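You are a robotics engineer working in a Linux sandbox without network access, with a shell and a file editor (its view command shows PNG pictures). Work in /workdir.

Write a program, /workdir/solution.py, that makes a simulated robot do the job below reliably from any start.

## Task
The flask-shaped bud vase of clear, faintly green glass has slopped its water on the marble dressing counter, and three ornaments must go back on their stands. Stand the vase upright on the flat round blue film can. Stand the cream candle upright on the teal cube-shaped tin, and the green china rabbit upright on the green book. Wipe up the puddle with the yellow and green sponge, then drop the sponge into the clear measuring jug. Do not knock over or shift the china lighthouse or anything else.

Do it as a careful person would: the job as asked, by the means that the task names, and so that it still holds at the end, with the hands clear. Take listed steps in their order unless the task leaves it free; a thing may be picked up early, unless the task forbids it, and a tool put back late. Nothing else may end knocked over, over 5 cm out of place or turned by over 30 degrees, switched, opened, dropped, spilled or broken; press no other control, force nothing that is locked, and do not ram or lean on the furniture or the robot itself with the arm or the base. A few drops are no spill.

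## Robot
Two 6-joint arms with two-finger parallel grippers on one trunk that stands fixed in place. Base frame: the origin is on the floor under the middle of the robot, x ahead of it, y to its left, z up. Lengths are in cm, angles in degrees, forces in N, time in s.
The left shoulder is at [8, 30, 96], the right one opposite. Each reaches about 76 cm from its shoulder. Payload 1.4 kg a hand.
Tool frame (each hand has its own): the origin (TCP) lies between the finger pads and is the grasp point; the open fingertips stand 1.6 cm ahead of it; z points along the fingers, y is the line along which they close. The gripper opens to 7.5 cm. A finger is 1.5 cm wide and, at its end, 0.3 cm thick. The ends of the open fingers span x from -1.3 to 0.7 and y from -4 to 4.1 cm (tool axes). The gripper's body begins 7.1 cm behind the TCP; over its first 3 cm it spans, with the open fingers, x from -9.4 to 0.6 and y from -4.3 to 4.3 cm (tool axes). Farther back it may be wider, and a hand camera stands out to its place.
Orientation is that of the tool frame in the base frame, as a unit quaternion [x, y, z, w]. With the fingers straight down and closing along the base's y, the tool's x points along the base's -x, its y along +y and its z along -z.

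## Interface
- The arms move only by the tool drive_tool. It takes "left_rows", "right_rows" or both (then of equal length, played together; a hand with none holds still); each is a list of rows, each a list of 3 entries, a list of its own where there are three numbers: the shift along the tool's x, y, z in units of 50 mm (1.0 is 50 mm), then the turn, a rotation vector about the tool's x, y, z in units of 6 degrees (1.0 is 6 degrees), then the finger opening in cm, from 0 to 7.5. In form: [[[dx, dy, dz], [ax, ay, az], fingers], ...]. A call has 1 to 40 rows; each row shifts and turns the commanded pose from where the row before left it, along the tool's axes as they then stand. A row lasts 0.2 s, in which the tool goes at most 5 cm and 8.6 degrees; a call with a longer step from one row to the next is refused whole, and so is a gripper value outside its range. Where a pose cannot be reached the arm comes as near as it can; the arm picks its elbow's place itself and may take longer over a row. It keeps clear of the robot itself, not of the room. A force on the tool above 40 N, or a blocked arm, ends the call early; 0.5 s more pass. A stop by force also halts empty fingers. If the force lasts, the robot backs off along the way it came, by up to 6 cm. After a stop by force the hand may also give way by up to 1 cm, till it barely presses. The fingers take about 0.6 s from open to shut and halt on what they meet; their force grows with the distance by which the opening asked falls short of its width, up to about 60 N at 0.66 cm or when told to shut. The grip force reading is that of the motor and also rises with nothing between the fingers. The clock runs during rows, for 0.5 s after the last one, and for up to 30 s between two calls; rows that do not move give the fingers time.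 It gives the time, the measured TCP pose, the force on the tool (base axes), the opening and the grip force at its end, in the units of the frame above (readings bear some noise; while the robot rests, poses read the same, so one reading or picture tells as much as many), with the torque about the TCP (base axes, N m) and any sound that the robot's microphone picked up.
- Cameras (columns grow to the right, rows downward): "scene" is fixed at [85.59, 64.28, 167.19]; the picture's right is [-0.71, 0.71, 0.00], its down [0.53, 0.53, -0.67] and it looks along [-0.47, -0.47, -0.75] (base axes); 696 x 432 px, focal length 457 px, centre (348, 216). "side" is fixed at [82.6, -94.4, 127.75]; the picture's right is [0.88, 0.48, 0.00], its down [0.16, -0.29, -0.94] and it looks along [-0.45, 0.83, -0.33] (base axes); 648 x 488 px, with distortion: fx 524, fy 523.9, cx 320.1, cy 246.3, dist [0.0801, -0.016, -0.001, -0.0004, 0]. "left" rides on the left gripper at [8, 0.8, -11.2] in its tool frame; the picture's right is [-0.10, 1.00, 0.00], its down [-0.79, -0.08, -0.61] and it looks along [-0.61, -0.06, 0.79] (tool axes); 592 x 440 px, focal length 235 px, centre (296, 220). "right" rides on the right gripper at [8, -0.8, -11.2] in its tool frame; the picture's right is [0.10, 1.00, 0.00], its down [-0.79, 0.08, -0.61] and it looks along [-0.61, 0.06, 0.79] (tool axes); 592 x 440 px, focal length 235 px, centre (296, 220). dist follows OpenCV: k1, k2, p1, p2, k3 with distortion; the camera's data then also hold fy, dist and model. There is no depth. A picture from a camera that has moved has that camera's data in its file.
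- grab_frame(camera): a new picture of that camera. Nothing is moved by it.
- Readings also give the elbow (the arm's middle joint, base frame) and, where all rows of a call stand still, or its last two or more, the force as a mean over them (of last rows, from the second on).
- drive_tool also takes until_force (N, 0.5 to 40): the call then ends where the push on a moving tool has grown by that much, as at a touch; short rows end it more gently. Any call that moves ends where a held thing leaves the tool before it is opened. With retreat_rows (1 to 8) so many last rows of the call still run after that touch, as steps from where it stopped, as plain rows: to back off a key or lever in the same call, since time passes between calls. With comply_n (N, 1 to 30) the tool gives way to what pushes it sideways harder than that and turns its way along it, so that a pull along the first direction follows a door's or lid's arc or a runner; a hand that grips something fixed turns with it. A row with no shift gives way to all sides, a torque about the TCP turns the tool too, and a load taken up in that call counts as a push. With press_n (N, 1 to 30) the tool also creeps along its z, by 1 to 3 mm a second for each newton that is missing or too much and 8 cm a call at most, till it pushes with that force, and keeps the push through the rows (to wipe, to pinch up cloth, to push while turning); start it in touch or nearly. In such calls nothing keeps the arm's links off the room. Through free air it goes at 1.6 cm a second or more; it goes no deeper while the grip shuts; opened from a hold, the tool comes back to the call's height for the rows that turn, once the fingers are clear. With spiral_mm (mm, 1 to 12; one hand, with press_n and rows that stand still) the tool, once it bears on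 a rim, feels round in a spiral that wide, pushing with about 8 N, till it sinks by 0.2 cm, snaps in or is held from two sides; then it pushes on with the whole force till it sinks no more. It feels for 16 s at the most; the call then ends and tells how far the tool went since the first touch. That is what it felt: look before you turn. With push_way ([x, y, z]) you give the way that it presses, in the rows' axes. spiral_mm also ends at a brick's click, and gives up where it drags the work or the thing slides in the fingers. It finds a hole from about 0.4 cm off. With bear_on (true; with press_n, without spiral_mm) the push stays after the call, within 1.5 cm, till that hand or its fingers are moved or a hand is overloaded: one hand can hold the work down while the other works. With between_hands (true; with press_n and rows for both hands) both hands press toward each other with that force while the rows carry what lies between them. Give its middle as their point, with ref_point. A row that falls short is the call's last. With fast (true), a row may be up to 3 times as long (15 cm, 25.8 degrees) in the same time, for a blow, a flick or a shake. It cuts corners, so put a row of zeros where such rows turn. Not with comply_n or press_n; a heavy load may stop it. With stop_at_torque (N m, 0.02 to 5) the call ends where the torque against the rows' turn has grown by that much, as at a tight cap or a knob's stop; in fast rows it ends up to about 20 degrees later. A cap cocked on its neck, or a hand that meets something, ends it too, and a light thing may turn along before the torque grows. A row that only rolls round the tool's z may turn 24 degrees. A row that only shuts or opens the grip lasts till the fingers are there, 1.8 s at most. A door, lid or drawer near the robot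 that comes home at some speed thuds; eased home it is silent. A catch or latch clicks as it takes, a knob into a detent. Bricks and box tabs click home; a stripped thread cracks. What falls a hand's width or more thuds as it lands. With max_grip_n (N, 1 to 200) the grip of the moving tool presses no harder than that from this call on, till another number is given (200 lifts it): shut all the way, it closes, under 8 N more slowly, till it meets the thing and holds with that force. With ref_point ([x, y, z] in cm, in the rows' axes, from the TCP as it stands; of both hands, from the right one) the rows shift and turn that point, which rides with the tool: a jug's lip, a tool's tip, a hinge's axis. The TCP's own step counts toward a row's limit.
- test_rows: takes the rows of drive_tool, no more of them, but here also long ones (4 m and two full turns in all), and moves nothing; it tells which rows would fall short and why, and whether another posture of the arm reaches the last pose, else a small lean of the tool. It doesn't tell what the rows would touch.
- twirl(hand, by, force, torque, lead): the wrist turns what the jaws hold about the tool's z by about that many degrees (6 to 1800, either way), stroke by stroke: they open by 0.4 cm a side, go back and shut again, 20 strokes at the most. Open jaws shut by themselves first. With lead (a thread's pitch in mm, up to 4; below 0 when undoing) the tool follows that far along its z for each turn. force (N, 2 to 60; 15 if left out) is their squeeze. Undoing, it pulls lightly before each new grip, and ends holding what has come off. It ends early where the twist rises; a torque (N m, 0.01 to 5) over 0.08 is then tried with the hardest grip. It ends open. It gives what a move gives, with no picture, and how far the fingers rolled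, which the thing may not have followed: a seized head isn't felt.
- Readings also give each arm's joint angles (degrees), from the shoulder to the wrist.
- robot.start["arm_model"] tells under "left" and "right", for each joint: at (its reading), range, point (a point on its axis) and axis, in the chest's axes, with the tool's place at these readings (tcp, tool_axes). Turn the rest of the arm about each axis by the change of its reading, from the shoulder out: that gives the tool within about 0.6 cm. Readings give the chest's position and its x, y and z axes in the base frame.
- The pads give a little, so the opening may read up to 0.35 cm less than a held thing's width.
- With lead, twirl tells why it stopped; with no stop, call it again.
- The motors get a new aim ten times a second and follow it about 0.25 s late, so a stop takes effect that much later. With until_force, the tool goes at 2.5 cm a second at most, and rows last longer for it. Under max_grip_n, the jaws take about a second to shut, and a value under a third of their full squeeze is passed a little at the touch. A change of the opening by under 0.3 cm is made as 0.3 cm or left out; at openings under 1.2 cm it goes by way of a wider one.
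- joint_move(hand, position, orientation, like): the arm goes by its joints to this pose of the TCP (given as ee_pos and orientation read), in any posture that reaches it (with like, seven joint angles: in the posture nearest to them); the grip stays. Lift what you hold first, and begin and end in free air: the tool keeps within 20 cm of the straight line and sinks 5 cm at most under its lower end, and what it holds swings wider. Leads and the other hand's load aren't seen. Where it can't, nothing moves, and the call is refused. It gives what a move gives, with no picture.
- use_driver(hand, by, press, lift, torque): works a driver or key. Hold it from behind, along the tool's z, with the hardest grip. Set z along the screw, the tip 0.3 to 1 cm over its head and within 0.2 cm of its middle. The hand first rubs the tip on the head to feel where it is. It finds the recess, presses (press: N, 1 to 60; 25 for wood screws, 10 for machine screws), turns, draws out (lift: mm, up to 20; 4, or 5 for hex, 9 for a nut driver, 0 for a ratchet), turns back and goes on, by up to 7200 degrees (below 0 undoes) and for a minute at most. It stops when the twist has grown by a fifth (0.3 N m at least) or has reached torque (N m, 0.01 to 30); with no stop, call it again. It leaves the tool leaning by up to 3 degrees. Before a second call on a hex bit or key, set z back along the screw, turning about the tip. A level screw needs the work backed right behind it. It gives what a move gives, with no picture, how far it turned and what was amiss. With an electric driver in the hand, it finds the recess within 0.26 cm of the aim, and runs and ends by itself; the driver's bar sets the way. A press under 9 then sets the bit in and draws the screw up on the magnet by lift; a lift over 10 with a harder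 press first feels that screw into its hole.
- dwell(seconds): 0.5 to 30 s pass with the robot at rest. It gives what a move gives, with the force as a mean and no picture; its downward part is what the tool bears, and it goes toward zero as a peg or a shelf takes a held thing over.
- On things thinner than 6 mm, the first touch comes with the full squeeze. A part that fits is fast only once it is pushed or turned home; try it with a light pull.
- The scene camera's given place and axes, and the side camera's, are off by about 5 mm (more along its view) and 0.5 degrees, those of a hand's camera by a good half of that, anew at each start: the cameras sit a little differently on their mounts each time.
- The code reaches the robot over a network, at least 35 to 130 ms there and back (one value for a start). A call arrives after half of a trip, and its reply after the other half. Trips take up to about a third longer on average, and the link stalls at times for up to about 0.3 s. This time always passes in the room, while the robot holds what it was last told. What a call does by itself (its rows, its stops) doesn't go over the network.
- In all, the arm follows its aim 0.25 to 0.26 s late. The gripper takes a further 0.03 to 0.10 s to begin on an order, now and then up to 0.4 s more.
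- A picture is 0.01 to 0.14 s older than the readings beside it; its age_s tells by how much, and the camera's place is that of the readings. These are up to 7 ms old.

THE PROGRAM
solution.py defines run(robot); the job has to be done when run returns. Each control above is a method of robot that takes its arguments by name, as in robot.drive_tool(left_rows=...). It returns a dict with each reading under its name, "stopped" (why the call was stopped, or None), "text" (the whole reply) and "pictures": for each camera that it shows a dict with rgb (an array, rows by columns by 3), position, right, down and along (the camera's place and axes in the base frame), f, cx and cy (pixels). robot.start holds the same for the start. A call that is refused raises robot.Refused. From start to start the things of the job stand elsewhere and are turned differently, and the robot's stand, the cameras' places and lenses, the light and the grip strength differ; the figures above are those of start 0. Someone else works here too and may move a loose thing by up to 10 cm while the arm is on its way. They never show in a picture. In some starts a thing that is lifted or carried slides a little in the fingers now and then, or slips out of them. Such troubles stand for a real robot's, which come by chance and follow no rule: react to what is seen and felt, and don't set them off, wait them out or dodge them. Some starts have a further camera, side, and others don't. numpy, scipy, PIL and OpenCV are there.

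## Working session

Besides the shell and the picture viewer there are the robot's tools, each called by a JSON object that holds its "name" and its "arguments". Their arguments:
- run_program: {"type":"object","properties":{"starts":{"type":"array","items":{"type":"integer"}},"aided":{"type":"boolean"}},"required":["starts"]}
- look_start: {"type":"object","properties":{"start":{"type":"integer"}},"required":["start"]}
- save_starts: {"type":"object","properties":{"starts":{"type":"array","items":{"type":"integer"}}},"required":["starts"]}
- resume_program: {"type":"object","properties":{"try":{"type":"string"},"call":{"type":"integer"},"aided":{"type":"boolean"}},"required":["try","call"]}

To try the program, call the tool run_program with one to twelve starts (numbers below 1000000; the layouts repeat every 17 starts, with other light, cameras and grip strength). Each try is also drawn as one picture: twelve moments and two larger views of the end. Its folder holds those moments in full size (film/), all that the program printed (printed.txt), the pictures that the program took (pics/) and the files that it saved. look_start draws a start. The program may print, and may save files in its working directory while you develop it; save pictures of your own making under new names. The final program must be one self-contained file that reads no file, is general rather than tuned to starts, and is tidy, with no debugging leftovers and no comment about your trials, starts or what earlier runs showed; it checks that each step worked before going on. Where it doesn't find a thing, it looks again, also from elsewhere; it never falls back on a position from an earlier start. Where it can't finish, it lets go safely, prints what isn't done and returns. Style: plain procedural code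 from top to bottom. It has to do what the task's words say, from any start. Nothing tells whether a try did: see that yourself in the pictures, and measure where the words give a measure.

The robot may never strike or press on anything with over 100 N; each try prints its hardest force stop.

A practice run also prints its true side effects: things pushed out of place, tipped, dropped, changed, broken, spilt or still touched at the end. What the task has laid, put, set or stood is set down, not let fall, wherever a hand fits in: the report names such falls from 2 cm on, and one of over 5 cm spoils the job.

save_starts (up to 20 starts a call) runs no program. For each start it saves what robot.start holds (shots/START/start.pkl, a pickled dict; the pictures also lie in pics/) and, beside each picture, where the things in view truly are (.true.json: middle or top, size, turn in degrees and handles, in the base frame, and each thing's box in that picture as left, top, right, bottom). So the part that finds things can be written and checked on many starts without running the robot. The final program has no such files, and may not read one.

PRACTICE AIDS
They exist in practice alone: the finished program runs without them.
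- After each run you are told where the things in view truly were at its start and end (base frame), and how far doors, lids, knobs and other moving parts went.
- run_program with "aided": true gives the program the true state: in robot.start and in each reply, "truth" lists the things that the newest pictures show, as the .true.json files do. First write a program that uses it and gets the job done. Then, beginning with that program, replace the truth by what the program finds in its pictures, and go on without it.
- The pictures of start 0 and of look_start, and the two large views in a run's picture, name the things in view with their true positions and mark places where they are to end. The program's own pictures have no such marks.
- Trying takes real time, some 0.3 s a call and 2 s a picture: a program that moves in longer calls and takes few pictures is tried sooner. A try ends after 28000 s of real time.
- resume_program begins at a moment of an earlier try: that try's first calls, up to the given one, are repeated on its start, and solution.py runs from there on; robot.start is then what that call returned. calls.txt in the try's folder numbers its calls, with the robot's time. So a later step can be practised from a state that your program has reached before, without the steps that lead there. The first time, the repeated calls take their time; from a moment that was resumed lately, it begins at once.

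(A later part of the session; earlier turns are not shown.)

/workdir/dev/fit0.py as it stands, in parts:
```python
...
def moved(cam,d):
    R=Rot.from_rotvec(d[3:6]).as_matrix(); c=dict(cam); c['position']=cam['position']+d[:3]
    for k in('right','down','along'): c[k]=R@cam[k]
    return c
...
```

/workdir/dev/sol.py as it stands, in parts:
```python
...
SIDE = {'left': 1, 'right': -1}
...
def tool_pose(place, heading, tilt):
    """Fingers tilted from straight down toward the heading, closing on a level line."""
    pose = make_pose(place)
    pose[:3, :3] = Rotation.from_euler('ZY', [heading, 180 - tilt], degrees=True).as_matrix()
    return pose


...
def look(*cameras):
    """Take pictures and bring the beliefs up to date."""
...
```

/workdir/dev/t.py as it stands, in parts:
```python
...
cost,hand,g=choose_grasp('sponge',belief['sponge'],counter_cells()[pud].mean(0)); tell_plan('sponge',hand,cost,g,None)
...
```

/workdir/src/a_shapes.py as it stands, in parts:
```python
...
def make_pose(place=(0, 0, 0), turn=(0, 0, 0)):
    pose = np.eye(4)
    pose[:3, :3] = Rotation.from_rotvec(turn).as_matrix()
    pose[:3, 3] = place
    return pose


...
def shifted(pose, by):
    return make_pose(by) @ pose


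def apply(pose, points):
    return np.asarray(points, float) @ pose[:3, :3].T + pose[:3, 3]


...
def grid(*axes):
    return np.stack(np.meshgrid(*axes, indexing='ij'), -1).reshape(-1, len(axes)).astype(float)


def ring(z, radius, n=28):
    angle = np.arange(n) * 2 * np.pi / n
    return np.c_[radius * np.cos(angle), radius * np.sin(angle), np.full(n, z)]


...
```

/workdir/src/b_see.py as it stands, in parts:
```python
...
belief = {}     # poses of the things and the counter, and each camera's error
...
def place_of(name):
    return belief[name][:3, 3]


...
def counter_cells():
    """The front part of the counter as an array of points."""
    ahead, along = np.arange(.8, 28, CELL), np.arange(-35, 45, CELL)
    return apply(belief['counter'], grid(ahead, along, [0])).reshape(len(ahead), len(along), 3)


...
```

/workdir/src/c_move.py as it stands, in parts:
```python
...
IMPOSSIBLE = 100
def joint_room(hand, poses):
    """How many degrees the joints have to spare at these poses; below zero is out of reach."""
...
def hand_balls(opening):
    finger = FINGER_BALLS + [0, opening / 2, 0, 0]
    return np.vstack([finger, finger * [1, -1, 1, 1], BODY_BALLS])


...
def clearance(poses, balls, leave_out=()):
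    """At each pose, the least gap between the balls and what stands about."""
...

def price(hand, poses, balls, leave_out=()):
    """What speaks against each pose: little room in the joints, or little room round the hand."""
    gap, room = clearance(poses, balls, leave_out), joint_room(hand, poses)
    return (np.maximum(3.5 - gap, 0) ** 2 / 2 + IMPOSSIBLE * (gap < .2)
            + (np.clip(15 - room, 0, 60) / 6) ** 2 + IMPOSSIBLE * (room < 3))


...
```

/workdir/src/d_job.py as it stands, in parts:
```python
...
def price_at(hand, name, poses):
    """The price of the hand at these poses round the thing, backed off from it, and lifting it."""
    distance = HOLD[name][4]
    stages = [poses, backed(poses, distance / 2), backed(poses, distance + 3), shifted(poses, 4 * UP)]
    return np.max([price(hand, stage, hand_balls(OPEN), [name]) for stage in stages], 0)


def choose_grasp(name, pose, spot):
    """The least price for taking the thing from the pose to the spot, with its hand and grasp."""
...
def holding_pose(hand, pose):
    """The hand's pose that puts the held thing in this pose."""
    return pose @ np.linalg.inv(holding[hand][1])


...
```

```bash
cd /workdir; cat src/d_job.py
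```

```text
# ---------------------------------------------------------------- looking about

def home_pose(hand):
    return tool_pose([26, 32 * SIDE[hand], 106], -10 * SIDE[hand], 22)


def viewing_pose(hand, y):
    """A pose high over the counter's edge from which the hand's camera sees the counter at y."""
    return tool_pose([33, y, 108], (y - 30 * SIDE[hand]) * 1.2, 22)


def go_home(hand):
    for _ in range(3):
        if travel(hand, home_pose(hand)):
            break
        rise(hand, 3)


def survey():
    """Raise both hands over the counter's edge and find everything."""
    send({hand: rows_along(hand, [shifted(read_pose(hand), [-2, 0, 9])], 3) for hand in SIDE})
    send({hand: rows_along(hand, [viewing_pose(hand, 23 * SIDE[hand])], 3) for hand in SIDE})
    views = []
    for hand in SIDE:
        picture = robot.grab_frame(camera=hand)['pictures'][hand]
        find_mount(hand, [robot.start['pictures'][hand], picture])
        views.append(make_view(hand, picture))
    send({hand: rows_along(hand, [home_pose(hand)], 3) for hand in SIDE})
    views += grab(['scene', 'side'])
    find_all(views)
    memory['puddle'] = find_puddle(views)
    report(views)  #DBG


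def unseen(names):
    return [name for name in names if name not in belief or name in memory['lost']]


def locate(*names):
    """Make sure of where these things are, if need be by looking again from other places."""
    for left, right in ((30, -30), (10, -45), (45, -10), (20, -20)):
        if not unseen(names):
            break
        travel('left', viewing_pose('left', left))
        travel('right', viewing_pose('right', right))
        views = look_round(*SIDE)
        for name in SHAPES:
            if name not in belief:
                pose, score, _ = search_counter(name, views)
                note('   locate', name, '%.2f' % score, pose[:3, 3].round(1))  #DBG
                if score > .25:
                    adopt(name, pose)
        for hand in SIDE:
            go_home(hand)
    return not unseen(names)


# ---------------------------------------------------------------- taking a thing

# Per thing: height of the grasp, least and greatest width in the grip, squeeze in N, and how
# far the hand stands back from the grasp while its fingers are still clear of the thing.
HOLD = {'vase': (9, 2.4, 4.6, 25, 7.5), 'candle': (6.5, 4.4, 5.7, 25, 7.5),
        'rabbit': (3, 3.9, 5.9, 25, 9), 'sponge': (2.5, 2.5, 6.2, 10, 5)}
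PAD_OFFSET = .5     # the pads' middle lies this far from the TCP, to the tool's -x
PALM = 6.3          # a held thing may reach this far back between the fingers


def grasps_of(name):
    """The ways to hold the thing, as tool poses in its own frame, and a price for each."""
    headings = {'rabbit': grid([0, 180], [-24, -12, 0, 12, 24]).sum(1), 'sponge': [0, 180]}
    options = grid(headings.get(name, np.arange(0, 360, 10)), np.arange(0, 71, 7),
                   [0, -8, 8, -16, 16] if name in headings else [0])
    poses, prices = [], []
    for heading, tilt, lean in options:
        pose = tool_pose(UP * HOLD[name][0], heading, tilt) @ make_pose([PAD_OFFSET, 0, 0], [np.radians(lean), 0, 0])
        shallow = max(0, -PALM - apply(np.linalg.inv(pose), np.vstack(SHAPES[name]))[:, 2].min())
        askew = abs((heading + 90) % 180 - 90) if name in headings else 0
        slant = tilt / 12 if name == 'sponge' else (tilt - 30) / 22
        poses.append(backed(pose, shallow))
        prices.append(2 * shallow + (lean / 9) ** 2 + (askew / 20) ** 2 + slant ** 2)
    return np.array(poses), np.array(prices)


def setting_poses(pose, spot):
    """The poses in which a thing may stand on the spot, and a price for turning it so far."""
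    spins = np.arange(-90, 91, 10)
    yaw = np.arctan2(pose[1, 0], pose[0, 0])
    return np.array([make_pose(spot, UP * (yaw + np.radians(spin))) for spin in spins]), (spins / 70) ** 2


def price_at(hand, name, poses):
    """The price of the hand at these poses round the thing, backed off from it, and lifting it."""
    distance = HOLD[name][4]
    stages = [poses, backed(poses, distance / 2), backed(poses, distance + 3), shifted(poses, 4 * UP)]
    return np.max([price(hand, stage, hand_balls(OPEN), [name]) for stage in stages], 0)


def choose_grasp(name, pose, spot):
    """The least price for taking the thing from the pose to the spot, with its hand and grasp."""
    grasps, own_prices = grasps_of(name)
    goals, spin_prices = setting_poses(pose, spot)
    best = (np.inf, None, None)
    for hand in SIDE:
        prices = own_prices + price_at(hand, name, pose @ grasps)
        able = np.flatnonzero(prices < IMPOSSIBLE)
        if len(able):
            prices = prices[able] + (price_at(hand, name, goals @ grasps[able, None]) + spin_prices).min(1)
            if prices.min() < best[0]:
                best = (prices.min(), hand, grasps[able[prices.argmin()]])
    return best


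def close_in(hand, name, grasp):
    """Bring the open fingers round the thing, looking on the way; False if it moves or is lost."""
    planned, distance = belief[name].copy(), HOLD[name][4]
    if not travel(hand, backed(planned @ grasp, distance + 3)):
        return False
    for stop in (distance, distance / 2, 0, 0):
        doubt(name, (.3, .3, 0), (0, 0, 3 if name in PERIOD else 0))
        if stop == distance or evidence(look(hand), name)[0] < .35:
            look_round(hand)
        swung = np.degrees(np.linalg.norm(turn_between(planned, belief[name])))
        if name in memory['lost'] or np.linalg.norm(place_of(name) - planned[:3, 3]) > 2 or swung > 20:
            note('   abort: moved', (place_of(name) - planned[:3, 3]).round(1), 'swung %.0f' % swung)  #DBG
            return False
        goal = backed(belief[name] @ grasp, stop)
        off = apply(np.linalg.inv(goal), true_pose(hand)[:3, 3])
        if stop < distance and np.hypot(*off[:2]) > .6 and not move(hand, backed(goal, -off[2])):
            return False
        if not move(hand, goal):
            return False
    return True


def take(hand, name, grasp):
    """Grip the thing and lift it a little; False if that fails."""
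    height, narrowest, widest, squeeze, _ = HOLD[name]
    if not close_in(hand, name, grasp):
        note('   FAIL close_in', name)  #DBG
        return False
    tell('before grip', hand)  #DBG
    set_fingers(hand, 0, max_grip_n=squeeze)
    tell('gripped', hand)  #DBG
    if not narrowest < reading[hand + '_width'] < widest:
        note('   FAIL width', name)  #DBG
        return False
    seat = np.linalg.inv(true_pose(hand)) @ belief[name]
    seat[1, 3] -= apply(seat, UP * height)[1]
    holding[hand] = name, seat
    rise(hand, 3.5)
    tell('lifted', hand)  #DBG
    if hand in holding:
        look_round(hand)
    return hand in holding


def withdraw(hand, name):
    """Open the fingers and draw them back from the thing."""
    if memory['opening'][hand] < OPEN:
        set_fingers(hand, OPEN)
    if name in belief and gap_to(name, true_pose(hand)[:3, 3]) < 4:
        rear = apply(np.linalg.inv(true_pose(hand)) @ belief[name], np.vstack(SHAPES[name]))[:, 2].min()
        drive(hand, [backed(true_pose(hand), np.clip(4.5 - rear, 2, HOLD[name][4] + 3))], 1.5)


# ---------------------------------------------------------------- setting it down

def top_of(name):
    return apply(belief[name], UP * HEIGHT[name])


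def holding_pose(hand, pose):
    """The hand's pose that puts the held thing in this pose."""
    return pose @ np.linalg.inv(holding[hand][1])


def bring_over(hand, where):
    """Carry the held thing to just over the spot that where() gives, which may move meanwhile."""
    name = holding[hand][0]
    for _ in range(5):
        goals, spin_prices = setting_poses(belief[name], where())
        goal = goals[np.argmin(price_at(hand, name, holding_pose(hand, goals)) + spin_prices)]
        for height in (3.5, 1.6):
            pose = holding_pose(hand, shifted(goal, height * UP))
            arrived = travel(hand, pose) if height > 2 else move(hand, pose, 1, within=.5)
            tell('over', hand)  #DBG
            if hand not in holding:
                return False
            look_round(hand)
            if not arrived or np.linalg.norm(where() - goal[:3, 3]) > 1.5:
                break
            goal[:3, 3] = where()
        else:
            if np.linalg.norm((where() - place_of(name))[:2]) > .8:
                move(hand, shifted(true_pose(hand), (where() - place_of(name)) * [1, 1, 0]), 1, within=.5)
            return hand in holding
    return False


def lower(hand, level):
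    """Lower the held thing till the surface at this level bears it and the hand hardly sinks."""
    name, stalled = holding[hand][0], 0
    for _ in range(25):
        gap = place_of(name)[2] - level
        step = np.clip(gap, .6, 1.2)
        drive(hand, [shifted(true_pose(hand), -step * UP)], .6)
        tell('lower %.2f' % (place_of(name)[2] - level), hand)  #DBG
        new_gap = place_of(name)[2] - level
        stalled = stalled + step if gap - new_gap < step / 4 else 0
        if hand not in holding or new_gap < -.4 or stalled > (.5 if new_gap < .25 else 3):
            break


def let_go(hand, level):
    """Set the held thing down where it is, draw back and look at it."""
    name = holding[hand][0]
    lower(hand, level)
    if hand in holding:
        drive(hand, [shifted(true_pose(hand), .5 * UP)], .5)
        tell('eased', hand)  #DBG
        holding.pop(hand, None)
        put_at(name, [*place_of(name)[:2], level])
    withdraw(hand, name)
    look_round(hand)


def free_places(name):
    """Places on the front of the counter, and the room there from other things and the puddle."""
    spots = grid(np.arange(6, 20, 2) + place_of('counter')[0], np.arange(-44, 45, 2), [COUNTER_Z])
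    room = [gap_to(other, spots + UP) for other in known_things() if other != name]
    if memory['puddle'] is not None:
        room.append(np.linalg.norm(spots[:, None] - counter_cells()[memory['puddle']], axis=2).min(1) + 2)
    return spots, np.min(room, 0)


def put_aside(hand):
    """Set the held thing down on the nearest free part of the counter."""
    name = holding[hand][0]
    spots, room = free_places(name)
    spot = spots[np.argmin(np.linalg.norm(spots - place_of(name), axis=1) + 5 * np.maximum(8 - room, 0))]
    bring_over(hand, lambda: spot)
    if hand in holding:
        let_go(hand, COUNTER_Z)


# ---------------------------------------------------------------- the ornaments

STAND_OF = {'vase': 'can', 'candle': 'tin', 'rabbit': 'book'}


def is_on_stand(name):
    stand = STAND_OF[name]
    return not unseen([name]) and stand in belief and np.linalg.norm(place_of(name) - top_of(stand)) < 2.2


def relay_spot(name, goal):
    """A free spot where one hand can leave the thing for the other, and the price of both ways."""
    spots, room = free_places(name)
    merit = np.minimum(room, 9) - .15 * np.abs(spots[:, 1]) - .1 * spots[:, 0]
    best = (np.inf, None)
    for _ in range(6):
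        spot = spots[merit.argmax()]
        there = shifted(belief[name], spot - place_of(name))
        cost = (choose_grasp(name, belief[name], spot)[0] + choose_grasp(name, there, goal)[0]
                + 3 * max(0, 6.5 - room[merit.argmax()]))
        if cost < best[0]:
            best = (cost, spot)
        merit[np.linalg.norm(spots - spot, axis=1) < 4.5] = -np.inf
    return best


def stand_up(name):
    """Stand the ornament on its stand, with further tries till it is seen there."""
    stand = STAND_OF[name]
    for _ in range(7):
        if not locate(name, stand) or is_on_stand(name):
            return
        cost, hand, grasp = choose_grasp(name, belief[name], top_of(stand))
        relay_cost, spot = relay_spot(name, top_of(stand)) if cost > 12 else (np.inf, None)
        relay = relay_cost + 6 < cost
        if relay:
            cost, hand, grasp = choose_grasp(name, belief[name], spot)
        if cost > IMPOSSIBLE:
            note('FAIL no grasp', name)  #DBG
            return
        tell_plan(name, hand, cost, grasp, spot if relay else None)  #DBG
        if take(hand, name, grasp) and bring_over(hand, lambda: spot if relay else top_of(stand)):
            let_go(hand, COUNTER_Z if relay else top_of(stand)[2])
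        elif hand in holding:
            put_aside(hand)
        withdraw(hand, name)
        go_home(hand)
        look_round(hand)


# ---------------------------------------------------------------- the sponge

def wiping_way(hand, wet):
    """Poses of the sponge that take it to and fro over the wet points, clear of all else."""
    low, high = wet.min(0), wet.max(0)
    middle, half = (low + high) / 2, (high - low) / 2
    lanes = np.linspace(-1, 1, int(half[0] / 1.7) + 1) * max(half[0] - 1.5, 0) * (half[0] >= 1.7)
    stroke = np.linspace(-1, 1, 9) * max(half[1] + .5, 4)
    wanted = np.vstack([grid([x], stroke[::(-1) ** k], [0]) for k, x in enumerate(lanes)])
    shifts = grid(np.arange(-10, 10.1, .5), np.arange(-12, 12.1, .5), [0])
    best = (np.inf, None)
    for goal, spin_price in zip(*setting_poses(belief['sponge'], middle)):
        rim = apply(goal, grid([-4.5, -2, 2, 4.5], [-3, 0, 3], [1])) + shifts[:, None]
        room = np.min([gap_to(other, rim).min(1) for other in known_things() if other != 'sponge'], 0)
        free = (room > 1.2) & (middle[0] + shifts[:, 0] > place_of('counter')[0] + 4)
        chosen = shifts[(np.linalg.norm(wanted[:, None] - shifts, axis=2) + IMPOSSIBLE * ~free).argmin(1)]
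        under = np.abs((wet[::3, None] - middle - chosen) @ goal[:3, :2]) < [3.7, 2.2]
        way = np.array([shifted(goal, shift) for shift in chosen])
        cost = (price(hand, holding_pose(hand, way), hand_balls(4.5)).max() + spin_price
                + 60 * (1 - under.all(2).any(1).mean()))
        if cost < best[0]:
            best = (cost, way)
    note('   wipe cost %.1f' % best[0], middle.round(1), half.round(1), len(lanes))  #DBG
    return best[1] if best[0] < IMPOSSIBLE else None


def wipe(hand, wet):
    """Rub the held sponge over the wet points and back, lightly pressed down."""
    way = wiping_way(hand, wet)
    if way is None or not travel(hand, holding_pose(hand, shifted(way[0], 3 * UP))):
        return
    look_round(hand)
    way = wiping_way(hand, wet)
    if way is None or not travel(hand, holding_pose(hand, shifted(way[0], 1.5 * UP))):
        return
    lower(hand, COUNTER_Z + .3)
    tool, start = true_pose(hand), place_of('sponge').copy()
    for poses in (way, way[::-1]):
        if hand in holding:
            level = shifted(tool, UP * (true_pose(hand) - tool)[2, 3])
            drive(hand, [shifted(level, (pose[:3, 3] - start) * [1, 1, 0]) for pose in poses], 2,
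                  press_n=3, push_way=(-tool[2, :3]).tolist())
            tell('wiped', hand)  #DBG
    if hand in holding:
        rise(hand, 4)


def wipe_dry(hand, puddle, aside):
    """Wipe, hold the sponge aside and look, till no water shows. True once it is dry."""
    wet, other = puddle, 'right' if hand == 'left' else 'left'
    for _ in range(4):
        wipe(hand, counter_cells()[wet])
        if hand in holding:
            travel(hand, holding_pose(hand, aside))
        if hand not in holding:
            return False
        travel(other, viewing_pose(other, counter_cells()[puddle][:, 1].mean() + 14 * SIDE[other]))
        left_over, shown = water_left(look_round(*SIDE), puddle)
        go_home(other)
        if shown > .9:
            if left_over.sum() * CELL ** 2 < .7:
                return True
            wet = left_over
    return False


def dropping_pose(hand):
    """The hand's pose that holds the sponge end down in the mouth of the jug."""
    options = grid(np.arange(-60, 91, 10), np.arange(30, 81, 5))
    poses = np.array([tool_pose([0, 0, 0], *option) for option in options])
    corners = np.array([apply(pose @ holding[hand][1], SHAPES['sponge'][0]) for pose in poses])
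    middles = corners.mean(1)
    poses[:, :3, 3] = top_of('jug') + 3 * UP - middles * [1, 1, 0]
    girth = np.linalg.norm((corners - middles[:, None])[..., :2], axis=2).max(1)
    prices = 3 * girth + sum(price(hand, shifted(poses, lift * UP), hand_balls(OPEN)) for lift in (0, 5))
    note('   drop', options[prices.argmin()], 'price %.1f girth %.1f' % (prices.min(), girth[prices.argmin()]))  #DBG
    return poses[prices.argmin()]


def drop_in_jug(hand):
    """Let the held sponge fall into the jug from its mouth."""
    for _ in range(5):
        goal = dropping_pose(hand)
        for lift in (5, 3, 0):
            jug = place_of('jug').copy()
            arrived = travel(hand, shifted(goal, 5 * UP)) if lift == 5 else move(hand, shifted(goal, lift * UP), 1, .5)
            if hand not in holding:
                return
            views = look_round(hand)
            adopt('jug', search('jug', views, belief['jug'], (1.2, 1.2), .3)[0], .3)
            if not arrived or 'jug' in memory['lost'] or np.linalg.norm(place_of('jug') - jug) > 1.5:
                break
            off = (top_of('jug') - middle_of('sponge')) * [1, 1, 0]
            goal[:2, 3] = (true_pose(hand)[:3, 3] + off)[:2]
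        else:
            tell('dropping %s' % off.round(1), hand)  #DBG
            del holding[hand]
            put_at('sponge', place_of('jug'))
            set_fingers(hand, OPEN)
            rise(hand, 5)
            return


def is_in_jug(views):
    """Whether the sponge's colours show within the jug, and not over its rim."""
    inside, above = (apply(belief['jug'], np.vstack([ring(z, r, 12) for z in heights for r in (1, 2.5, 4)]))
                     for heights in ((2, 4, 6, 8), (16, 17)))
    filled = weight = 0
    for view in views:
        seen = open_mask(view, [name for name in known_things() if name not in ('jug', 'sponge')])
        colour = np.maximum(paint(view, 'sponge'), paint(view, 'vase'))
        filled += sample(colour * seen, project(view, inside[None])).mean()
        weight += sample(seen, project(view, inside[None])).mean()
    note('   in jug %.2f/%.2f' % (filled / max(weight, .3), weight))  #DBG
    return filled / max(weight, .3) > .15


def locate_puddle():
    for left, right in ((23, -23), (8, -30), (30, -5)):
        travel('left', viewing_pose('left', left))
        travel('right', viewing_pose('right', right))
        puddle = find_puddle(look_round(*SIDE))
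        if puddle is not None:
            memory['puddle'] = puddle
            break
    go_home('right')
    return memory['puddle']


def clean_up():
    """Wipe up the puddle and drop the sponge in the jug; whether each was seen to be done."""
    puddle, dry, in_jug = locate_puddle(), False, False
    for _ in range(6):
        if puddle is None or not locate('sponge', 'jug'):
            break
        cost, hand, grasp = choose_grasp('sponge', belief['sponge'], counter_cells()[puddle].mean(0))
        if cost > IMPOSSIBLE:
            note('FAIL no grasp for the sponge')  #DBG
            break
        tell_plan('sponge', hand, cost, grasp, None)  #DBG
        aside = shifted(belief['sponge'], 4 * UP)
        if take(hand, 'sponge', grasp):
            dry = dry or wipe_dry(hand, puddle, aside)
        if hand in holding:
            drop_in_jug(hand)
        if hand in holding:
            put_aside(hand)
        if np.linalg.norm(place_of('sponge') - place_of('jug')) > 1:
            withdraw(hand, 'sponge')
            go_home(hand)
            look_round(hand)
            continue
        go_home(hand)
        sponge = belief.pop('sponge')
        in_jug = is_in_jug(look_round(hand))
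        if in_jug:
            break
        belief['sponge'] = sponge
    return dry, in_jug


def run(the_robot):
    begin(the_robot)
    survey()
    locate(*SHAPES)
    for name in STAND_OF:
        stand_up(name)
    dry, in_jug = clean_up()
    for hand in SIDE:
        go_home(hand)
    look_round(*SIDE)
    undone = [f'the {name} is not seen on the {STAND_OF[name]}' for name in STAND_OF if not is_on_stand(name)]
    undone += ['the counter is not seen dry'] * (not dry) + ['the sponge is not seen in the jug'] * (not in_jug)
    print('Not done: ' + '; '.join(undone) if undone else 'All done.')
```

```bash
cd /workdir; cat dev/t.py; echo ------; cat dev/tail.py; echo ------; cat dev/build.sh; echo ------; cat dev/replay.py; echo -----; cat dev/events.py; echo -----; cat dev/t_plan.py; echo
```

```text
import time, sys, types, pickle
from viz import *
import common as C
run='/workdir/runs/005_start1'
P,T=C.runpics(run); t=time.time()
begin(types.SimpleNamespace(start=P[0][2])); reading.update(P[4][2])
for h in SIDE: find_mount(h,[p for c,p,r in P[:6] if c==h])
views=[]
for c,p,r in P[4:8]: reading.update(r); views.append(make_view(c,p))
find_all(views); pud=memory['puddle']=find_puddle(views); water_left(views,pud); report(views)
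from models import truth_poses
print(errs(truth_poses(T.values())))
cost,hand,g=choose_grasp('sponge',belief['sponge'],counter_cells()[pud].mean(0)); tell_plan('sponge',hand,cost,g,None)
holding[hand]='sponge',np.linalg.inv(g); t=time.time(); w=wiping_way(hand,counter_cells()[pud]); print(w[::4,:2,3].round(1).tolist()); dropping_pose(hand); print(time.time()-t); holding.clear()
print(relay_spot('vase',top_of('can')),time.time()-t, is_in_jug(views))
for h in SIDE: print([ (y,joint_room(h,viewing_pose(h,y*SIDE[h])).round()) for y in (45,30,20,10,5,-5)], joint_room(h,home_pose(h)))
------


# ================================================================ dev wrapper
import pickle, traceback, time as _time
_KEY = dict(zip(['vase','can','candle','tin','rabbit','book','sponge','jug','lighthouse'],['green glass bud vase','film can','pillar candle','tea tin','china rabbit','book','sponge','measuring jug','china lighthouse']))
_LOG = []; _TRUE = {}; _HOOK = []
def note(*a): print('[%d]' % (len(_LOG) - 1), *a)
def _truth():
    out = {}
    for k, n in _KEY.items():
        if n in _TRUE:
            t = _TRUE[n]; c = np.array(t['centre'], float)
            if k == 'jug' and 'yaw' in t: c[:2] -= 1.5 * np.array([np.cos(np.radians(t['yaw'])), np.sin(np.radians(t['yaw']))])
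            if k == 'rabbit' and 'yaw' in t: c[:2] -= .35 * np.array([np.cos(np.radians(t['yaw'] - 60)), np.sin(np.radians(t['yaw'] - 60))])
            out[k] = c
    return out
def tell(what, hand):
    s = ''
    if hand in holding and _KEY[holding[hand][0]] in _TRUE:
        t = _TRUE[_KEY[holding[hand][0]]]; s = 'true %s tilt %s foot %s' % (t['centre'], t.get('tilt'), t.get('foot_top_z', t.get('top_z')))
    note('  ', what, true_pose(hand)[:3, 3].round(2), 'w', reading[hand + '_width'], 'g', reading[hand + '_grasp_force'], 'F', reading[hand + '_contact_force'], s)
def tell_plan(name, hand, cost, grasp, spot):
    pose = belief[name] @ grasp
    note('PLAN', name, hand, 'cost %.1f' % cost, 'heading %.0f tilt %.0f' % (np.degrees(np.arctan2(-pose[0, 1], pose[1, 1])), np.degrees(np.arccos(-pose[2, 2]))), '' if spot is None else spot)
def report(views):
    T = _truth(); s = ''
    for n in known_things():
        sc, sh = evidence(views, n)
        if sh > .3:
            s += ' %s:%.1f' % (n[:4], sc)
            if n in T:
                e = middle_of(n) - T[n]
                if np.linalg.norm(e) > .9 or carried(n): s += str(e.round(1)).replace(' ', ',').replace(',,', ',')
    for n in SHAPES:
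        if n not in belief or n in memory['lost']: s += ' NO-' + n
    h = views[0]['camera']
    if h in SIDE: s += ' | %s %s' % (belief[h][:3, 3].round(1), np.degrees(Rotation.from_matrix(belief[h][:3, :3]).as_rotvec()).round(1))
    if h in holding: s += ' lean %.0f' % np.degrees(np.arccos(belief[holding[h][0]][2, 2]))
    note('  look', ''.join(v['camera'][:2] for v in views), s)
    for f in _HOOK: f(views)
class _Rec:
    def __init__(self, r):
        self.r = r; self.start = r.start; self.Refused = r.Refused; self.keep(('start', {}, r.start))
    def keep(self, item):
        _LOG.append(item)
        if isinstance(item[2], dict):
            for t in item[2].get('truth') or []: _TRUE[t['name']] = t
    def __getattr__(self, name):
        def call(**k):
            try: out = getattr(self.r, name)(**k)
            except self.Refused as e:
                self.keep((name, k, str(e))); raise
            self.keep((name, k, out)); return out
        return call
_run = run
def run(r):
    np.set_printoptions(suppress=True, linewidth=200)
    _LOG.clear(); _TRUE.clear(); t = _time.process_time()
    import sys, io
    real, sys.stdout = sys.stdout, io.StringIO()
    try: _run(_Rec(r))
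    except Exception: print(traceback.format_exc())
    text, sys.stdout = sys.stdout.getvalue(), real
    if type(r).__name__ == 'Replay': print(text); return
    open('notes.txt', 'w').write(text)
    pickle.dump(_LOG, open('log.pkl', 'wb'))
    print('\n'.join(l for l in text.split('\n') if l and (l[0] != '[' or any(w in l for w in ('DROPPED', 'FAIL')))))
    print('calls', len(_LOG), 'cpu %.0f' % (_time.process_time() - t), 'sim', reading.get('time'))
------
cd /workdir
cat src/[a-z]_*.py dev/tail.py > dev/sol.py
cat src/[a-z]_*.py | grep -v '#DBG' > dev/final.py
------
"""replay.py RUN CALL [CALL..]: replays a run with its own solution.py, draws looks that end at these calls."""
import sys, pickle, importlib.util, numpy as np, cv2
sys.path.insert(0,'/workdir/dev')
import common as C
class Stop(BaseException): pass
class Replay:
    class Refused(Exception): pass
    def __init__(s,log,last=1e9): s.log=log; s.k=0; s.start=log[0][2]; s.last=last
    def nxt(s,name,**k):
        s.k+=1
        if s.k>=len(s.log) or s.k>s.last: raise Stop()
        n,a,r=s.log[s.k]
        if n!=name or a.get('camera')!=k.get('camera'): print('DIVERGED at',s.k); raise Stop()
        if isinstance(r,str): raise s.Refused(r)
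        return r
    def drive_tool(s,**k): return s.nxt('drive_tool',**k)
    def grab_frame(s,**k): return s.nxt('grab_frame',**k)
    def joint_move(s,**k): return s.nxt('joint_move',**k)
    def dwell(s,**k): return s.nxt('dwell',**k)
def module(path):
    sp=importlib.util.spec_from_file_location('m',path); m=importlib.util.module_from_spec(sp); sp.loader.exec_module(m); return m
def overlay(m,view,k=1):
    im=cv2.resize(view['rgb'],None,fx=k,fy=k,interpolation=cv2.INTER_CUBIC)
    for n in ['counter']+m.known_things():
        pts,nr=m.edge_of(view,n,m.belief[n],60*k) if n=='counter' else m.outline(view,[m.apply(m.belief[n],p) for p in m.SHAPES[n]],70*k)
        for u in m.project(view,pts)*k:
            if 0<=u[0]<im.shape[1] and 0<=u[1]<im.shape[0]: im[int(u[1]),int(u[0])]=(255,0,0)
    return im
def play(run,last,hook,path=None):
    m=module(path or f'/workdir/runs/{run}/solution.py'); log=pickle.load(open(f'/workdir/runs/{run}/log.pkl','rb'))
    m._HOOK.append(lambda views: hook(m,len(m._LOG)-1,views))
    out=sys.stdout
    try: m.run(Replay(log,last))
    except Stop: pass
    sys.stdout=out
    return m
if __name__=='__main__':
    want={}
    for a in sys.argv[2:]:
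        k,_,c=a.partition(':'); want[int(k)]=c
    ims=[]
    def hook(m,k,views):
        if k in want: ims.extend(overlay(m,v)[:440,:640] for v in views if not want[k] or v['camera'][:2] in want[k])
    play(sys.argv[1],max(want),hook)
    C.save('a',C.grid(ims,2))
-----
"""events.py RUN..: true moves of things outside the fingers, and slips."""
import sys, pickle, numpy as np
KEY=dict(zip(['green glass bud vase','film can','pillar candle','tea tin','china rabbit','book','sponge','measuring jug','china lighthouse'],['vase','can','candle','tin','rabbit','book','sponge','jug','lighthouse']))
for run in sys.argv[1:]:
    log=pickle.load(open(f'/workdir/runs/{run}/log.pkl','rb')); last={}; rd={}; print(run)
    for k,(n,a,r) in enumerate(log):
        if not isinstance(r,dict): continue
        rd.update(r)
        if r.get('stopped'): print('  ',k,r['stopped'][:70])
        for t in r.get('truth') or []:
            nm=KEY.get(t['name'])
            if not nm: continue
            c=np.array(t['centre']); d=min((np.linalg.norm(c-rd[h+'_ee_pos']),rd[h+'_width']) for h in('left','right'))
            held=d[0]<6 and 1.5<d[1]<6.5
            if nm in last and not held and (np.linalg.norm(c-last[nm][0])>.6 or abs(t.get('tilt',0)-last[nm][3])>8):
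                print('  ',k,nm,'was held' if last[nm][1] else 'MOVED',last[nm][0],'(call %d)'%last[nm][2],'->',c,'tilt',t.get('tilt'),'yaw',last[nm][4],t.get('yaw'),'hand at %.0f'%d[0])
            last[nm]=(c,held,k,t.get('tilt',0),t.get('yaw'))
-----
import time, types, sys
import sol
from sol import *
import common as C
from models import truth_poses
for i in range(17):
    s,T=C.load(i); tp=truth_poses(T.values())
    begin(types.SimpleNamespace(start=s))
    key=[t for n,t in T.items() if 'scan key' in n]
    belief['counter']=make_pose([key[0]['centre'][0]-31 if key else 39,0,81])
    for n,p in tp.items(): belief[n]=make_pose(p[:3],UP*p[3])
    out=''; t=time.time()
    for n,st in STAND_OF.items():
        cost,hand,g=choose_grasp(n,top_of(st))
        if hand is None: out+=f' | {n} NONE'; continue
        pose=belief[n]@g
        goals,sp=setting_poses(n,top_of(st)); k=np.argmin(price_at(hand,n,goals@g)+sp)
        w1=find_way(hand,home_pose(hand),backed(pose,HOLD[n][2]+4),hand_balls(7.5),12)[1]
        holding[hand]=n,np.linalg.inv(g)
        w2=find_way(hand,shifted(pose,4*UP),shifted(goals[k]@g,3.5*UP),np.vstack([hand_balls(4),thing_balls(*holding[hand])]),3)[1]
        holding.clear()
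        out+=f' | {n} {hand[0]} c{cost:.1f} h{np.degrees(np.arctan2(-pose[0,1],pose[1,1])):.0f} t{np.degrees(np.arccos(-pose[2,2])):.0f} spin{(k-9)*10} w{w1:.1f},{w2:.1f}'
        belief[n]=goals[k]
    print(i,out,round(time.time()-t,1))
```

View /workdir/start0/pics/000_scene.png

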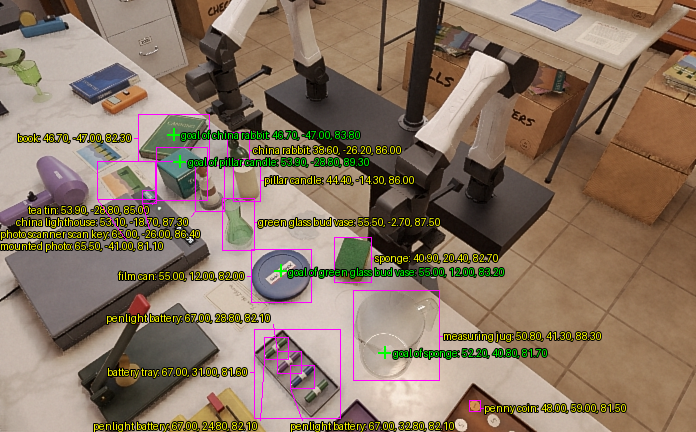

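```bash
cd /workdir; python - <<'EOF'
import re
def sub(path, old, new):
    s=open(path).read(); assert s.count(old)==1, (path, old, s.count(old)); open(path,'w').write(s.replace(old,new))
sub('src/a_shapes.py','''    return make_pose(by) @ pose
''','''    moved = pose + np.zeros(np.shape(by)[:-1] + (1, 1))
    moved[..., :3, 3] += by
    return moved
''')
sub('src/c_move.py','''def price(hand, poses, balls, leave_out=()):
    """What speaks against each pose: little room in the joints, or little room round the hand."""
    gap, room = clearance(poses, balls, leave_out), joint_room(hand, poses)
    return (np.maximum(3.5 - gap, 0) ** 2 / 2 + IMPOSSIBLE * (gap < .2)
            + (np.clip(15 - room, 0, 60) / 6) ** 2 + IMPOSSIBLE * (room < 3))
''','''def strain(room):
    return (np.clip(15 - room, 0, 60) / 6) ** 2


def price(hand, poses, balls, leave_out=()):
    """What speaks against each pose: little room in the joints, or little room round the hand."""
    gap, room = clearance(poses, balls, leave_out), joint_room(hand, poses)
    return np.maximum(3.5 - gap, 0) ** 2 / 2 + strain(room) + IMPOSSIBLE * ((gap < .2) | (room < 3))
''')
sub('src/d_job.py','''def choose_grasp(name, pose, spot):
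    """The least price for taking the thing from the pose to the spot, with its hand and grasp."""
''','''def choose_grasp(name, pose, spot, sweep=()):
    """The least price for taking the thing from the pose to the spot, with its hand and grasp.

    The hand should also be able to shift it from the spot by each step of the sweep.
    """
''')
sub('src/d_job.py','''            prices = prices[able] + (price_at(hand, name, goals @ grasps[able, None]) + spin_prices).min(1)
''','''            ends = goals @ grasps[able, None]
            strains = [strain(joint_room(hand, shifted(ends, step))) / 2 for step in sweep]
            prices = prices[able] + (price_at(hand, name, ends) + sum(strains) + spin_prices).min(1)
''')
sub('src/d_job.py','''    shifts = grid(np.arange(-10, 10.1, .5), np.arange(-12, 12.1, .5), [0])
''','''    shifts = grid(np.arange(-9, 9.1, .75), np.arange(-12, 12.1, .75), [0])
''')
sub('src/d_job.py','''        free = (room > 1.2) & (middle[0] + shifts[:, 0] > place_of('counter')[0] + 4)
        chosen = shifts[(np.linalg.norm(wanted[:, None] - shifts, axis=2) + IMPOSSIBLE * ~free).argmin(1)]
        under = np.abs((wet[::3, None] - middle - chosen) @ goal[:3, :2]) < [3.7, 2.2]
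        way = np.array([shifted(goal, shift) for shift in chosen])
        cost = (price(hand, holding_pose(hand, way), hand_balls(4.5)).max() + spin_price
                + 60 * (1 - under.all(2).any(1).mean()))
        if cost < best[0]:
            best = (cost, way)
''','''        prices = price(hand, holding_pose(hand, shifted(goal, shifts)), hand_balls(4.5))
        prices += IMPOSSIBLE * ((room < 1.2) | (middle[0] + shifts[:, 0] < place_of('counter')[0] + 4))
        chosen = (np.linalg.norm(wanted[:, None] - shifts, axis=2) + prices / 6).argmin(1)
        under = np.abs((wet[::3, None] - middle - shifts[chosen]) @ goal[:3, :2]) < [3.7, 2.2]
        cost = prices[chosen].max() + spin_price + 60 * (1 - under.all(2).any(1).mean())
        if cost < best[0]:
            best = (cost, shifted(goal, shifts[chosen]))
''')
sub('src/d_job.py','''        cost, hand, grasp = choose_grasp('sponge', belief['sponge'], counter_cells()[puddle].mean(0))
''','''        cost, hand, grasp = choose_grasp('sponge', belief['sponge'], counter_cells()[puddle].mean(0),
                                         grid([-4, 4], [-6, 6], [0]))
''')
sub('src/d_job.py','''    """Whether the sponge's colours show within the jug, and not over its rim."""
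    inside, above = (apply(belief['jug'], np.vstack([ring(z, r, 12) for z in heights for r in (1, 2.5, 4)]))
                     for heights in ((2, 4, 6, 8), (16, 17)))
''','''    """Whether the sponge's colours show within the jug."""
    inside = apply(belief['jug'], np.vstack([ring(z, r, 12) for z in (2, 4, 6, 8) for r in (1, 2.5, 4)]))
''')
sub('dev/t.py',"counter_cells()[pud].mean(0)); tell","counter_cells()[pud].mean(0),grid([-4,4],[-6,6],[0])); tell")
EOF
sh dev/build.sh; cd dev; python t.py
```

```text
[-1]    puddle [49.8  8.7 81. ] core 0.72 area 55.5
[-1]    water left 26.6875 seen 1.00
[-1]   look leriscsi  book:0.9 can:0.9 tin:0.8 spon:0.9 rabb:0.6 vase:0.9 cand:0.6 ligh:0.5 jug:0.7 | [ 0.2 -0.1 -0.2] [ 0.6 -5.6  0.3]
[ 0.  -0.2] book 0.3/0 can 0.1 tin 0.1/0 spon 0.1/-1 rabb 0.2/0 vase 0.1 cand 0.1 ligh 0.2 jug 0.4
[-1] PLAN sponge left cost 10.6 heading 55 tilt 28 
[-1]    wipe cost 2.5 [50.6  9.1 81. ] [4.5 4.4 0. ] 3
[[48.3, 3.9], [48.3, 9.1], [48.3, 14.4], [50.6, 10.6], [50.6, 5.4], [53.6, 6.9], [53.6, 11.4]]
[-1]    drop [-30.  70.] price 16.3 girth 5.1
0.6024169921875
[-1]    in jug 0.00/4.00
(np.float64(2.601675959389153), array([56.25274404,  0.        , 81.        ])) 3.2657341957092285 False
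[(45, np.float64(5.0)), (30, np.float64(5.0)), (20, np.float64(5.0)), (10, np.float64(3.0)), (5, np.float64(-1.0)), (-5, np.float64(-27.0))] 7.0272503759040745
[(45, np.float64(12.0)), (30, np.float64(12.0)), (20, np.float64(11.0)), (10, np.float64(10.0)), (5, np.float64(8.0)), (-5, np.float64(-12.0))] 11.993803973838311
```

```bash
cd /workdir; cat > dev/sub.py <<'EOF'
def sub(path, old, new):
    s=open('/workdir/'+path).read(); assert s.count(old)==1, (path, old, s.count(old)); open('/workdir/'+path,'w').write(s.replace(old,new))
EOF
cd dev; python - <<'EOF'
from sub import sub
sub('src/d_job.py','''    return tool_pose([26, 32 * SIDE[hand], 106], -10 * SIDE[hand], 22)
''','''    return tool_pose([26, 32 * SIDE[hand], 106], -10 * SIDE[hand], 22) @ belief[hand]
''')
sub('src/d_job.py','''    """A pose high over the counter's edge from which the hand's camera sees the counter at y."""
    return tool_pose([33, y, 108], (y - 30 * SIDE[hand]) * 1.2, 22)
''','''    """A pose high over the counter's edge, at y or as near as the hand gets, for its camera to look."""
    y = SIDE[hand] * max(y * SIDE[hand], 6)
    return tool_pose([33, y, 108], (y - 30 * SIDE[hand]) * 1.2, 22) @ belief[hand]
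''')
EOF
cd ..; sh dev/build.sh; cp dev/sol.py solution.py
```

```text
(no output)
```

{"name": "run_program", "arguments": {"starts": [0,1,2,10], "aided": true}}

```text
start 0: the program ran to its end; ended at 274 s after 232 calls; force stops 0; side effects: none; picture: runs/009_start0/film.png
truly, at the start (base frame, cm): green glass bud vase middle [55.5, -2.7, 87.5], turned 150.0 degrees; film can middle [55.0, 12.0, 82.0], turned 0.0 degrees; pillar candle middle [44.4, -14.3, 86.0], turned -180.0 degrees; tea tin middle [53.9, -28.8, 85.0], turned -175.0 degrees; china rabbit middle [38.6, -26.2, 86.0], turned -32.0 degrees; book middle [46.7, -47.0, 82.3], turned 122.0 degrees; sponge middle [40.9, 20.4, 82.7]; measuring jug middle [50.8, 41.3, 88.3], turned 162.0 degrees; china lighthouse middle [53.1, -18.7, 87.3], turned 111.0 degrees; photo scanner scan key middle [65.0, -26.0, 86.4], slid to -0.0 (shut 0.0, open 0.4); penny coin middle [48.0, 59.0, 81.5], turned -78.0 degrees; penlight battery middle [67.0, 28.8, 82.1], turned 0.0 degrees; penlight battery middle [67.0, 32.8, 82.1], turned 0.0 degrees; mounted photo middle [65.5, -41.0, 81.1], turned -93.0 degrees; battery tray middle [67.0, 31.0, 81.6], turned -90.0 degrees; penlight battery middle [67.0, 24.8, 82.1], turned 0.0 degrees
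truly, at the end (base frame, cm): green glass bud vase middle [55.5, 12.0, 89.4], turned 151.0 degrees; film can middle [55.0, 12.0, 82.0], turned 0.0 degrees; pillar candle middle [54.3, -28.8, 94.0], turned -179.0 degrees; tea tin middle [53.9, -28.8, 85.0], turned -175.0 degrees; china rabbit middle [47.4, -47.5, 88.5], turned -26.0 degrees; book middle [46.7, -47.0, 82.3], turned 122.0 degrees; sponge middle [51.4, 40.0, 86.2]; measuring jug middle [50.8, 41.3, 88.3], turned 162.0 degrees; china lighthouse middle [53.1, -18.7, 87.3], turned 111.0 degrees; penny coin middle [48.0, 59.0, 81.5], turned -78.0 degrees; photo scanner scan key middle [65.0, -26.0, 86.4], slid to -0.0 (shut 0.0, open 0.4)
truly, parts that move: photo scanner scan key slides from 0 (shut) to 4 (open) mm: -0 at the start, -0 to -0 on the way, -0 at the end; photo scanner lamp carriage slides from 0 (shut) to 230 (open) mm: 0 at the start, 0 to 0 on the way, 0 at the end; keepsakes top drawer slides from 0 (shut) to 360 (open) mm: 0 at the start, 0 to 0 on the way, 0 at the end; photo scanner lid turns from 0 (shut) to 100 (open) degrees: -0 at the start, -0 to -0 on the way, -0 at the end; hair dryer switch turns from 0 (shut) to 100 (open) degrees: 0 at the start, 0 to 0 on the way, 0 at the end; packing top drawer slides from 0 (shut) to 360 (open) mm: 0 at the start, 0 to 0 on the way, 0 at the end; moisture meter power key slides from 0 (shut) to 4 (open) mm: -0 at the start, -0 to -0 on the way, -0 at the end
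[94]    FAIL close_in rabbit
[118]    DROPPED rabbit [ 42.  -32.3  85.5]
All done.
calls 233 cpu 78 sim 272.4

start 1: the program ran to its end; ended at 245 s after 203 calls; force stops 0; side effects: none; picture: runs/009_start1/film.png
truly, at the start (base frame, cm): green glass bud vase middle [62.8, 2.9, 87.5], turned 178.0 degrees; film can middle [64.0, 22.4, 82.0], turned -86.0 degrees; pillar candle middle [47.4, -9.1, 86.0], turned -34.0 degrees; tea tin middle [62.4, -24.4, 85.0], turned -19.0 degrees; china rabbit middle [50.5, -22.8, 86.0], turned 142.0 degrees; book middle [52.7, -42.3, 82.3], turned 152.0 degrees; sponge middle [49.0, 28.6, 82.7]; measuring jug middle [56.4, 49.3, 88.3], turned 32.0 degrees; china lighthouse middle [59.3, -11.1, 87.3], turned 136.0 degrees; photo scanner scan key middle [75.0, -21.0, 86.4], slid to -0.0 (shut 0.0, open 0.4); mounted photo middle [75.5, -36.0, 81.1], turned -93.0 degrees; penlight battery middle [77.0, 29.8, 82.1], turned 0.0 degrees; penlight battery middle [77.0, 33.8, 82.1], turned 0.0 degrees; battery tray middle [77.0, 36.0, 81.6], turned -90.0 degrees; penlight battery middle [77.0, 37.8, 82.1], turned 0.0 degrees; penny coin middle [58.0, 64.0, 81.5], turned -78.0 degrees
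truly, at the end (base frame, cm): green glass bud vase middle [64.5, 22.5, 89.4], turned 176.0 degrees; film can middle [64.0, 22.4, 82.0], turned -86.0 degrees; pillar candle middle [62.9, -24.6, 94.0], turned -33.0 degrees; tea tin middle [62.4, -24.4, 85.0], turned -19.0 degrees; china rabbit middle [53.1, -42.6, 88.5], turned 122.0 degrees; book middle [52.7, -42.3, 82.3], turned 152.0 degrees; sponge middle [56.8, 49.7, 86.2]; measuring jug middle [56.4, 49.3, 88.3], turned 32.0 degrees; china lighthouse middle [59.3, -11.1, 87.3], turned 136.0 degrees
truly, parts that move: photo scanner scan key slides from 0 (shut) to 4 (open) mm: -0 at the start, -0 to -0 on the way, -0 at the end; keepsakes top drawer slides from 0 (shut) to 360 (open) mm: 0 at the start, 0 to 0 on the way, 0 at the end; photo scanner lamp carriage slides from 0 (shut) to 230 (open) mm: 0 at the start, 0 to 0 on the way, 0 at the end; photo scanner lid turns from 0 (shut) to 100 (open) degrees: -0 at the start, -0 to -0 on the way, -0 at the end; hair dryer switch turns from 0 (shut) to 100 (open) degrees: 0 at the start, 0 to 0 on the way, 0 at the end; moisture meter power key slides from 0 (shut) to 4 (open) mm: -0 at the start, -0 to -0 on the way, -0 at the end; packing top drawer slides from 0 (shut) to 360 (open) mm: 0 at the start, 0 to 0 on the way, 0 at the end; keepsakes second drawer slides from 0 (shut) to 360 (open) mm: 0 at the start, 0 to 0 on the way, 0 at the end
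All done.
calls 204 cpu 66 sim 242.7

start 2: the program ran to its end; ended at 245 s after 204 calls; force stops 0; side effects: none; picture: runs/009_start2/film.png
truly, at the start (base frame, cm): green glass bud vase middle [50.5, -9.3, 87.5], turned 105.0 degrees; film can middle [65.0, 12.0, 82.0], turned 0.0 degrees; pillar candle middle [48.7, -21.7, 86.0], turned -167.0 degrees; tea tin middle [60.6, -28.0, 85.0], turned 149.0 degrees; china rabbit middle [46.6, -30.7, 86.0], turned -160.0 degrees; book middle [52.6, -55.3, 82.3], turned 151.0 degrees; sponge middle [53.3, 25.1, 82.7]; measuring jug middle [55.3, 44.1, 88.3], turned -9.0 degrees; china lighthouse middle [60.5, -6.2, 87.3], turned -174.0 degrees; penny coin middle [58.0, 59.0, 81.5], turned -78.0 degrees; photo scanner scan key middle [75.0, -26.0, 86.4], slid to -0.0 (shut 0.0, open 0.4); nickel coin middle [62.6, 59.2, 81.5], turned 8.0 degrees; penlight battery middle [77.0, 28.8, 82.1], turned 0.0 degrees; penlight battery middle [77.0, 32.8, 82.1], turned 0.0 degrees; battery tray middle [77.0, 31.0, 81.6], turned -90.0 degrees; nickel coin middle [57.8, 62.9, 81.5], turned -112.0 degrees
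truly, at the end (base frame, cm): green glass bud vase middle [65.2, 12.0, 89.4], turned 103.0 degrees; film can middle [65.0, 12.0, 82.0], turned 0.0 degrees; pillar candle middle [61.1, -28.1, 94.0], turned -117.0 degrees; tea tin middle [60.6, -28.0, 85.0], turned 149.0 degrees; china rabbit middle [53.4, -55.4, 88.5], turned -160.0 degrees; book middle [52.6, -55.3, 82.3], turned 151.0 degrees; sponge middle [54.0, 44.4, 85.8]; measuring jug middle [55.3, 44.1, 88.3], turned -9.0 degrees; china lighthouse middle [60.5, -6.2, 87.3], turned -174.0 degrees
truly, parts that move: photo scanner scan key slides from 0 (shut) to 4 (open) mm: -0 at the start, -0 to -0 on the way, -0 at the end; keepsakes top drawer slides from 0 (shut) to 360 (open) mm: 0 at the start, 0 to 0 on the way, 0 at the end; photo scanner lamp carriage slides from 0 (shut) to 230 (open) mm: 0 at the start, 0 to 0 on the way, 0 at the end; photo scanner lid turns from 0 (shut) to 100 (open) degrees: -0 at the start, -0 to -0 on the way, -0 at the end; packing top drawer slides from 0 (shut) to 360 (open) mm: 0 at the start, 0 to 0 on the way, 0 at the end; moisture meter power key slides from 0 (shut) to 4 (open) mm: -0 at the start, -0 to -0 on the way, -0 at the end
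All done.
calls 205 cpu 66 sim 242.8

start 10: the program ran to its end; ended at 311 s after 265 calls; force stops 0; side effects: none; picture: runs/009_start10/film.png
truly, at the start (base frame, cm): green glass bud vase middle [65.2, -11.5, 87.5], turned 173.0 degrees; film can middle [65.0, 17.0, 82.0], turned 0.0 degrees; pillar candle middle [52.5, -4.1, 86.0], turned -54.0 degrees; tea tin middle [66.0, -23.0, 85.0], turned 0.0 degrees; china rabbit middle [56.0, -19.9, 86.0], turned 175.0 degrees; book middle [57.6, -42.4, 82.3], turned 23.0 degrees; sponge middle [50.0, 21.0, 82.7]; measuring jug middle [53.3, 38.5, 88.3], turned -110.0 degrees; china lighthouse middle [67.5, -0.2, 87.3], turned 92.0 degrees; photo scanner scan key middle [75.0, -21.0, 86.4], slid to -0.0 (shut 0.0, open 0.4); mounted photo middle [75.5, -36.0, 81.1], turned -93.0 degrees; mounted photo middle [75.0, -52.0, 81.1], turned -87.0 degrees; keepsakes top drawer middle [64.8, -2.5, 66.6], slid to 0.0 (shut 0.0, open 36.0); moisture meter power key middle [56.8, -70.2, 84.2], slid to -0.0 (shut 0.0, open 0.4); moisture meter middle [58.0, -70.0, 82.4], turned -82.0 degrees; penny coin middle [58.0, 64.0, 81.5], turned -78.0 degrees
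truly, at the end (base frame, cm): green glass bud vase middle [66.1, 17.0, 89.4], turned -127.0 degrees; film can middle [65.0, 17.0, 82.0], turned 0.0 degrees; pillar candle middle [66.6, -23.2, 94.0], turned -54.0 degrees; tea tin middle [66.0, -23.0, 85.0], turned 0.0 degrees; china rabbit middle [57.5, -42.1, 88.5], turned 175.0 degrees; book middle [57.6, -42.4, 82.3], turned 23.0 degrees; sponge middle [53.5, 39.8, 86.2]; measuring jug middle [53.3, 38.5, 88.3], turned -110.0 degrees; china lighthouse middle [67.5, -0.2, 87.3], turned 92.0 degrees
truly, parts that move: photo scanner scan key slides from 0 (shut) to 4 (open) mm: -0 at the start, -0 to -0 on the way, -0 at the end; keepsakes top drawer slides from 0 (shut) to 360 (open) mm: 0 at the start, 0 to 0 on the way, 0 at the end; moisture meter power key slides from 0 (shut) to 4 (open) mm: -0 at the start, -0 to -0 on the way, -0 at the end; photo scanner lid turns from 0 (shut) to 100 (open) degrees: -0 at the start, -0 to -0 on the way, -0 at the end; hair dryer switch turns from 0 (shut) to 100 (open) degrees: 0 at the start, 0 to 0 on the way, 0 at the end; photo scanner lamp carriage slides from 0 (shut) to 230 (open) mm: 0 at the start, 0 to 0 on the way, 0 at the end; packing top drawer slides from 0 (shut) to 360 (open) mm: 0 at the start, 0 to 0 on the way, 0 at the end; keepsakes second drawer slides from 0 (shut) to 360 (open) mm: 0 at the start, 0 to 0 on the way, 0 at the end
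All done.
calls 266 cpu 81 sim 308.7
```

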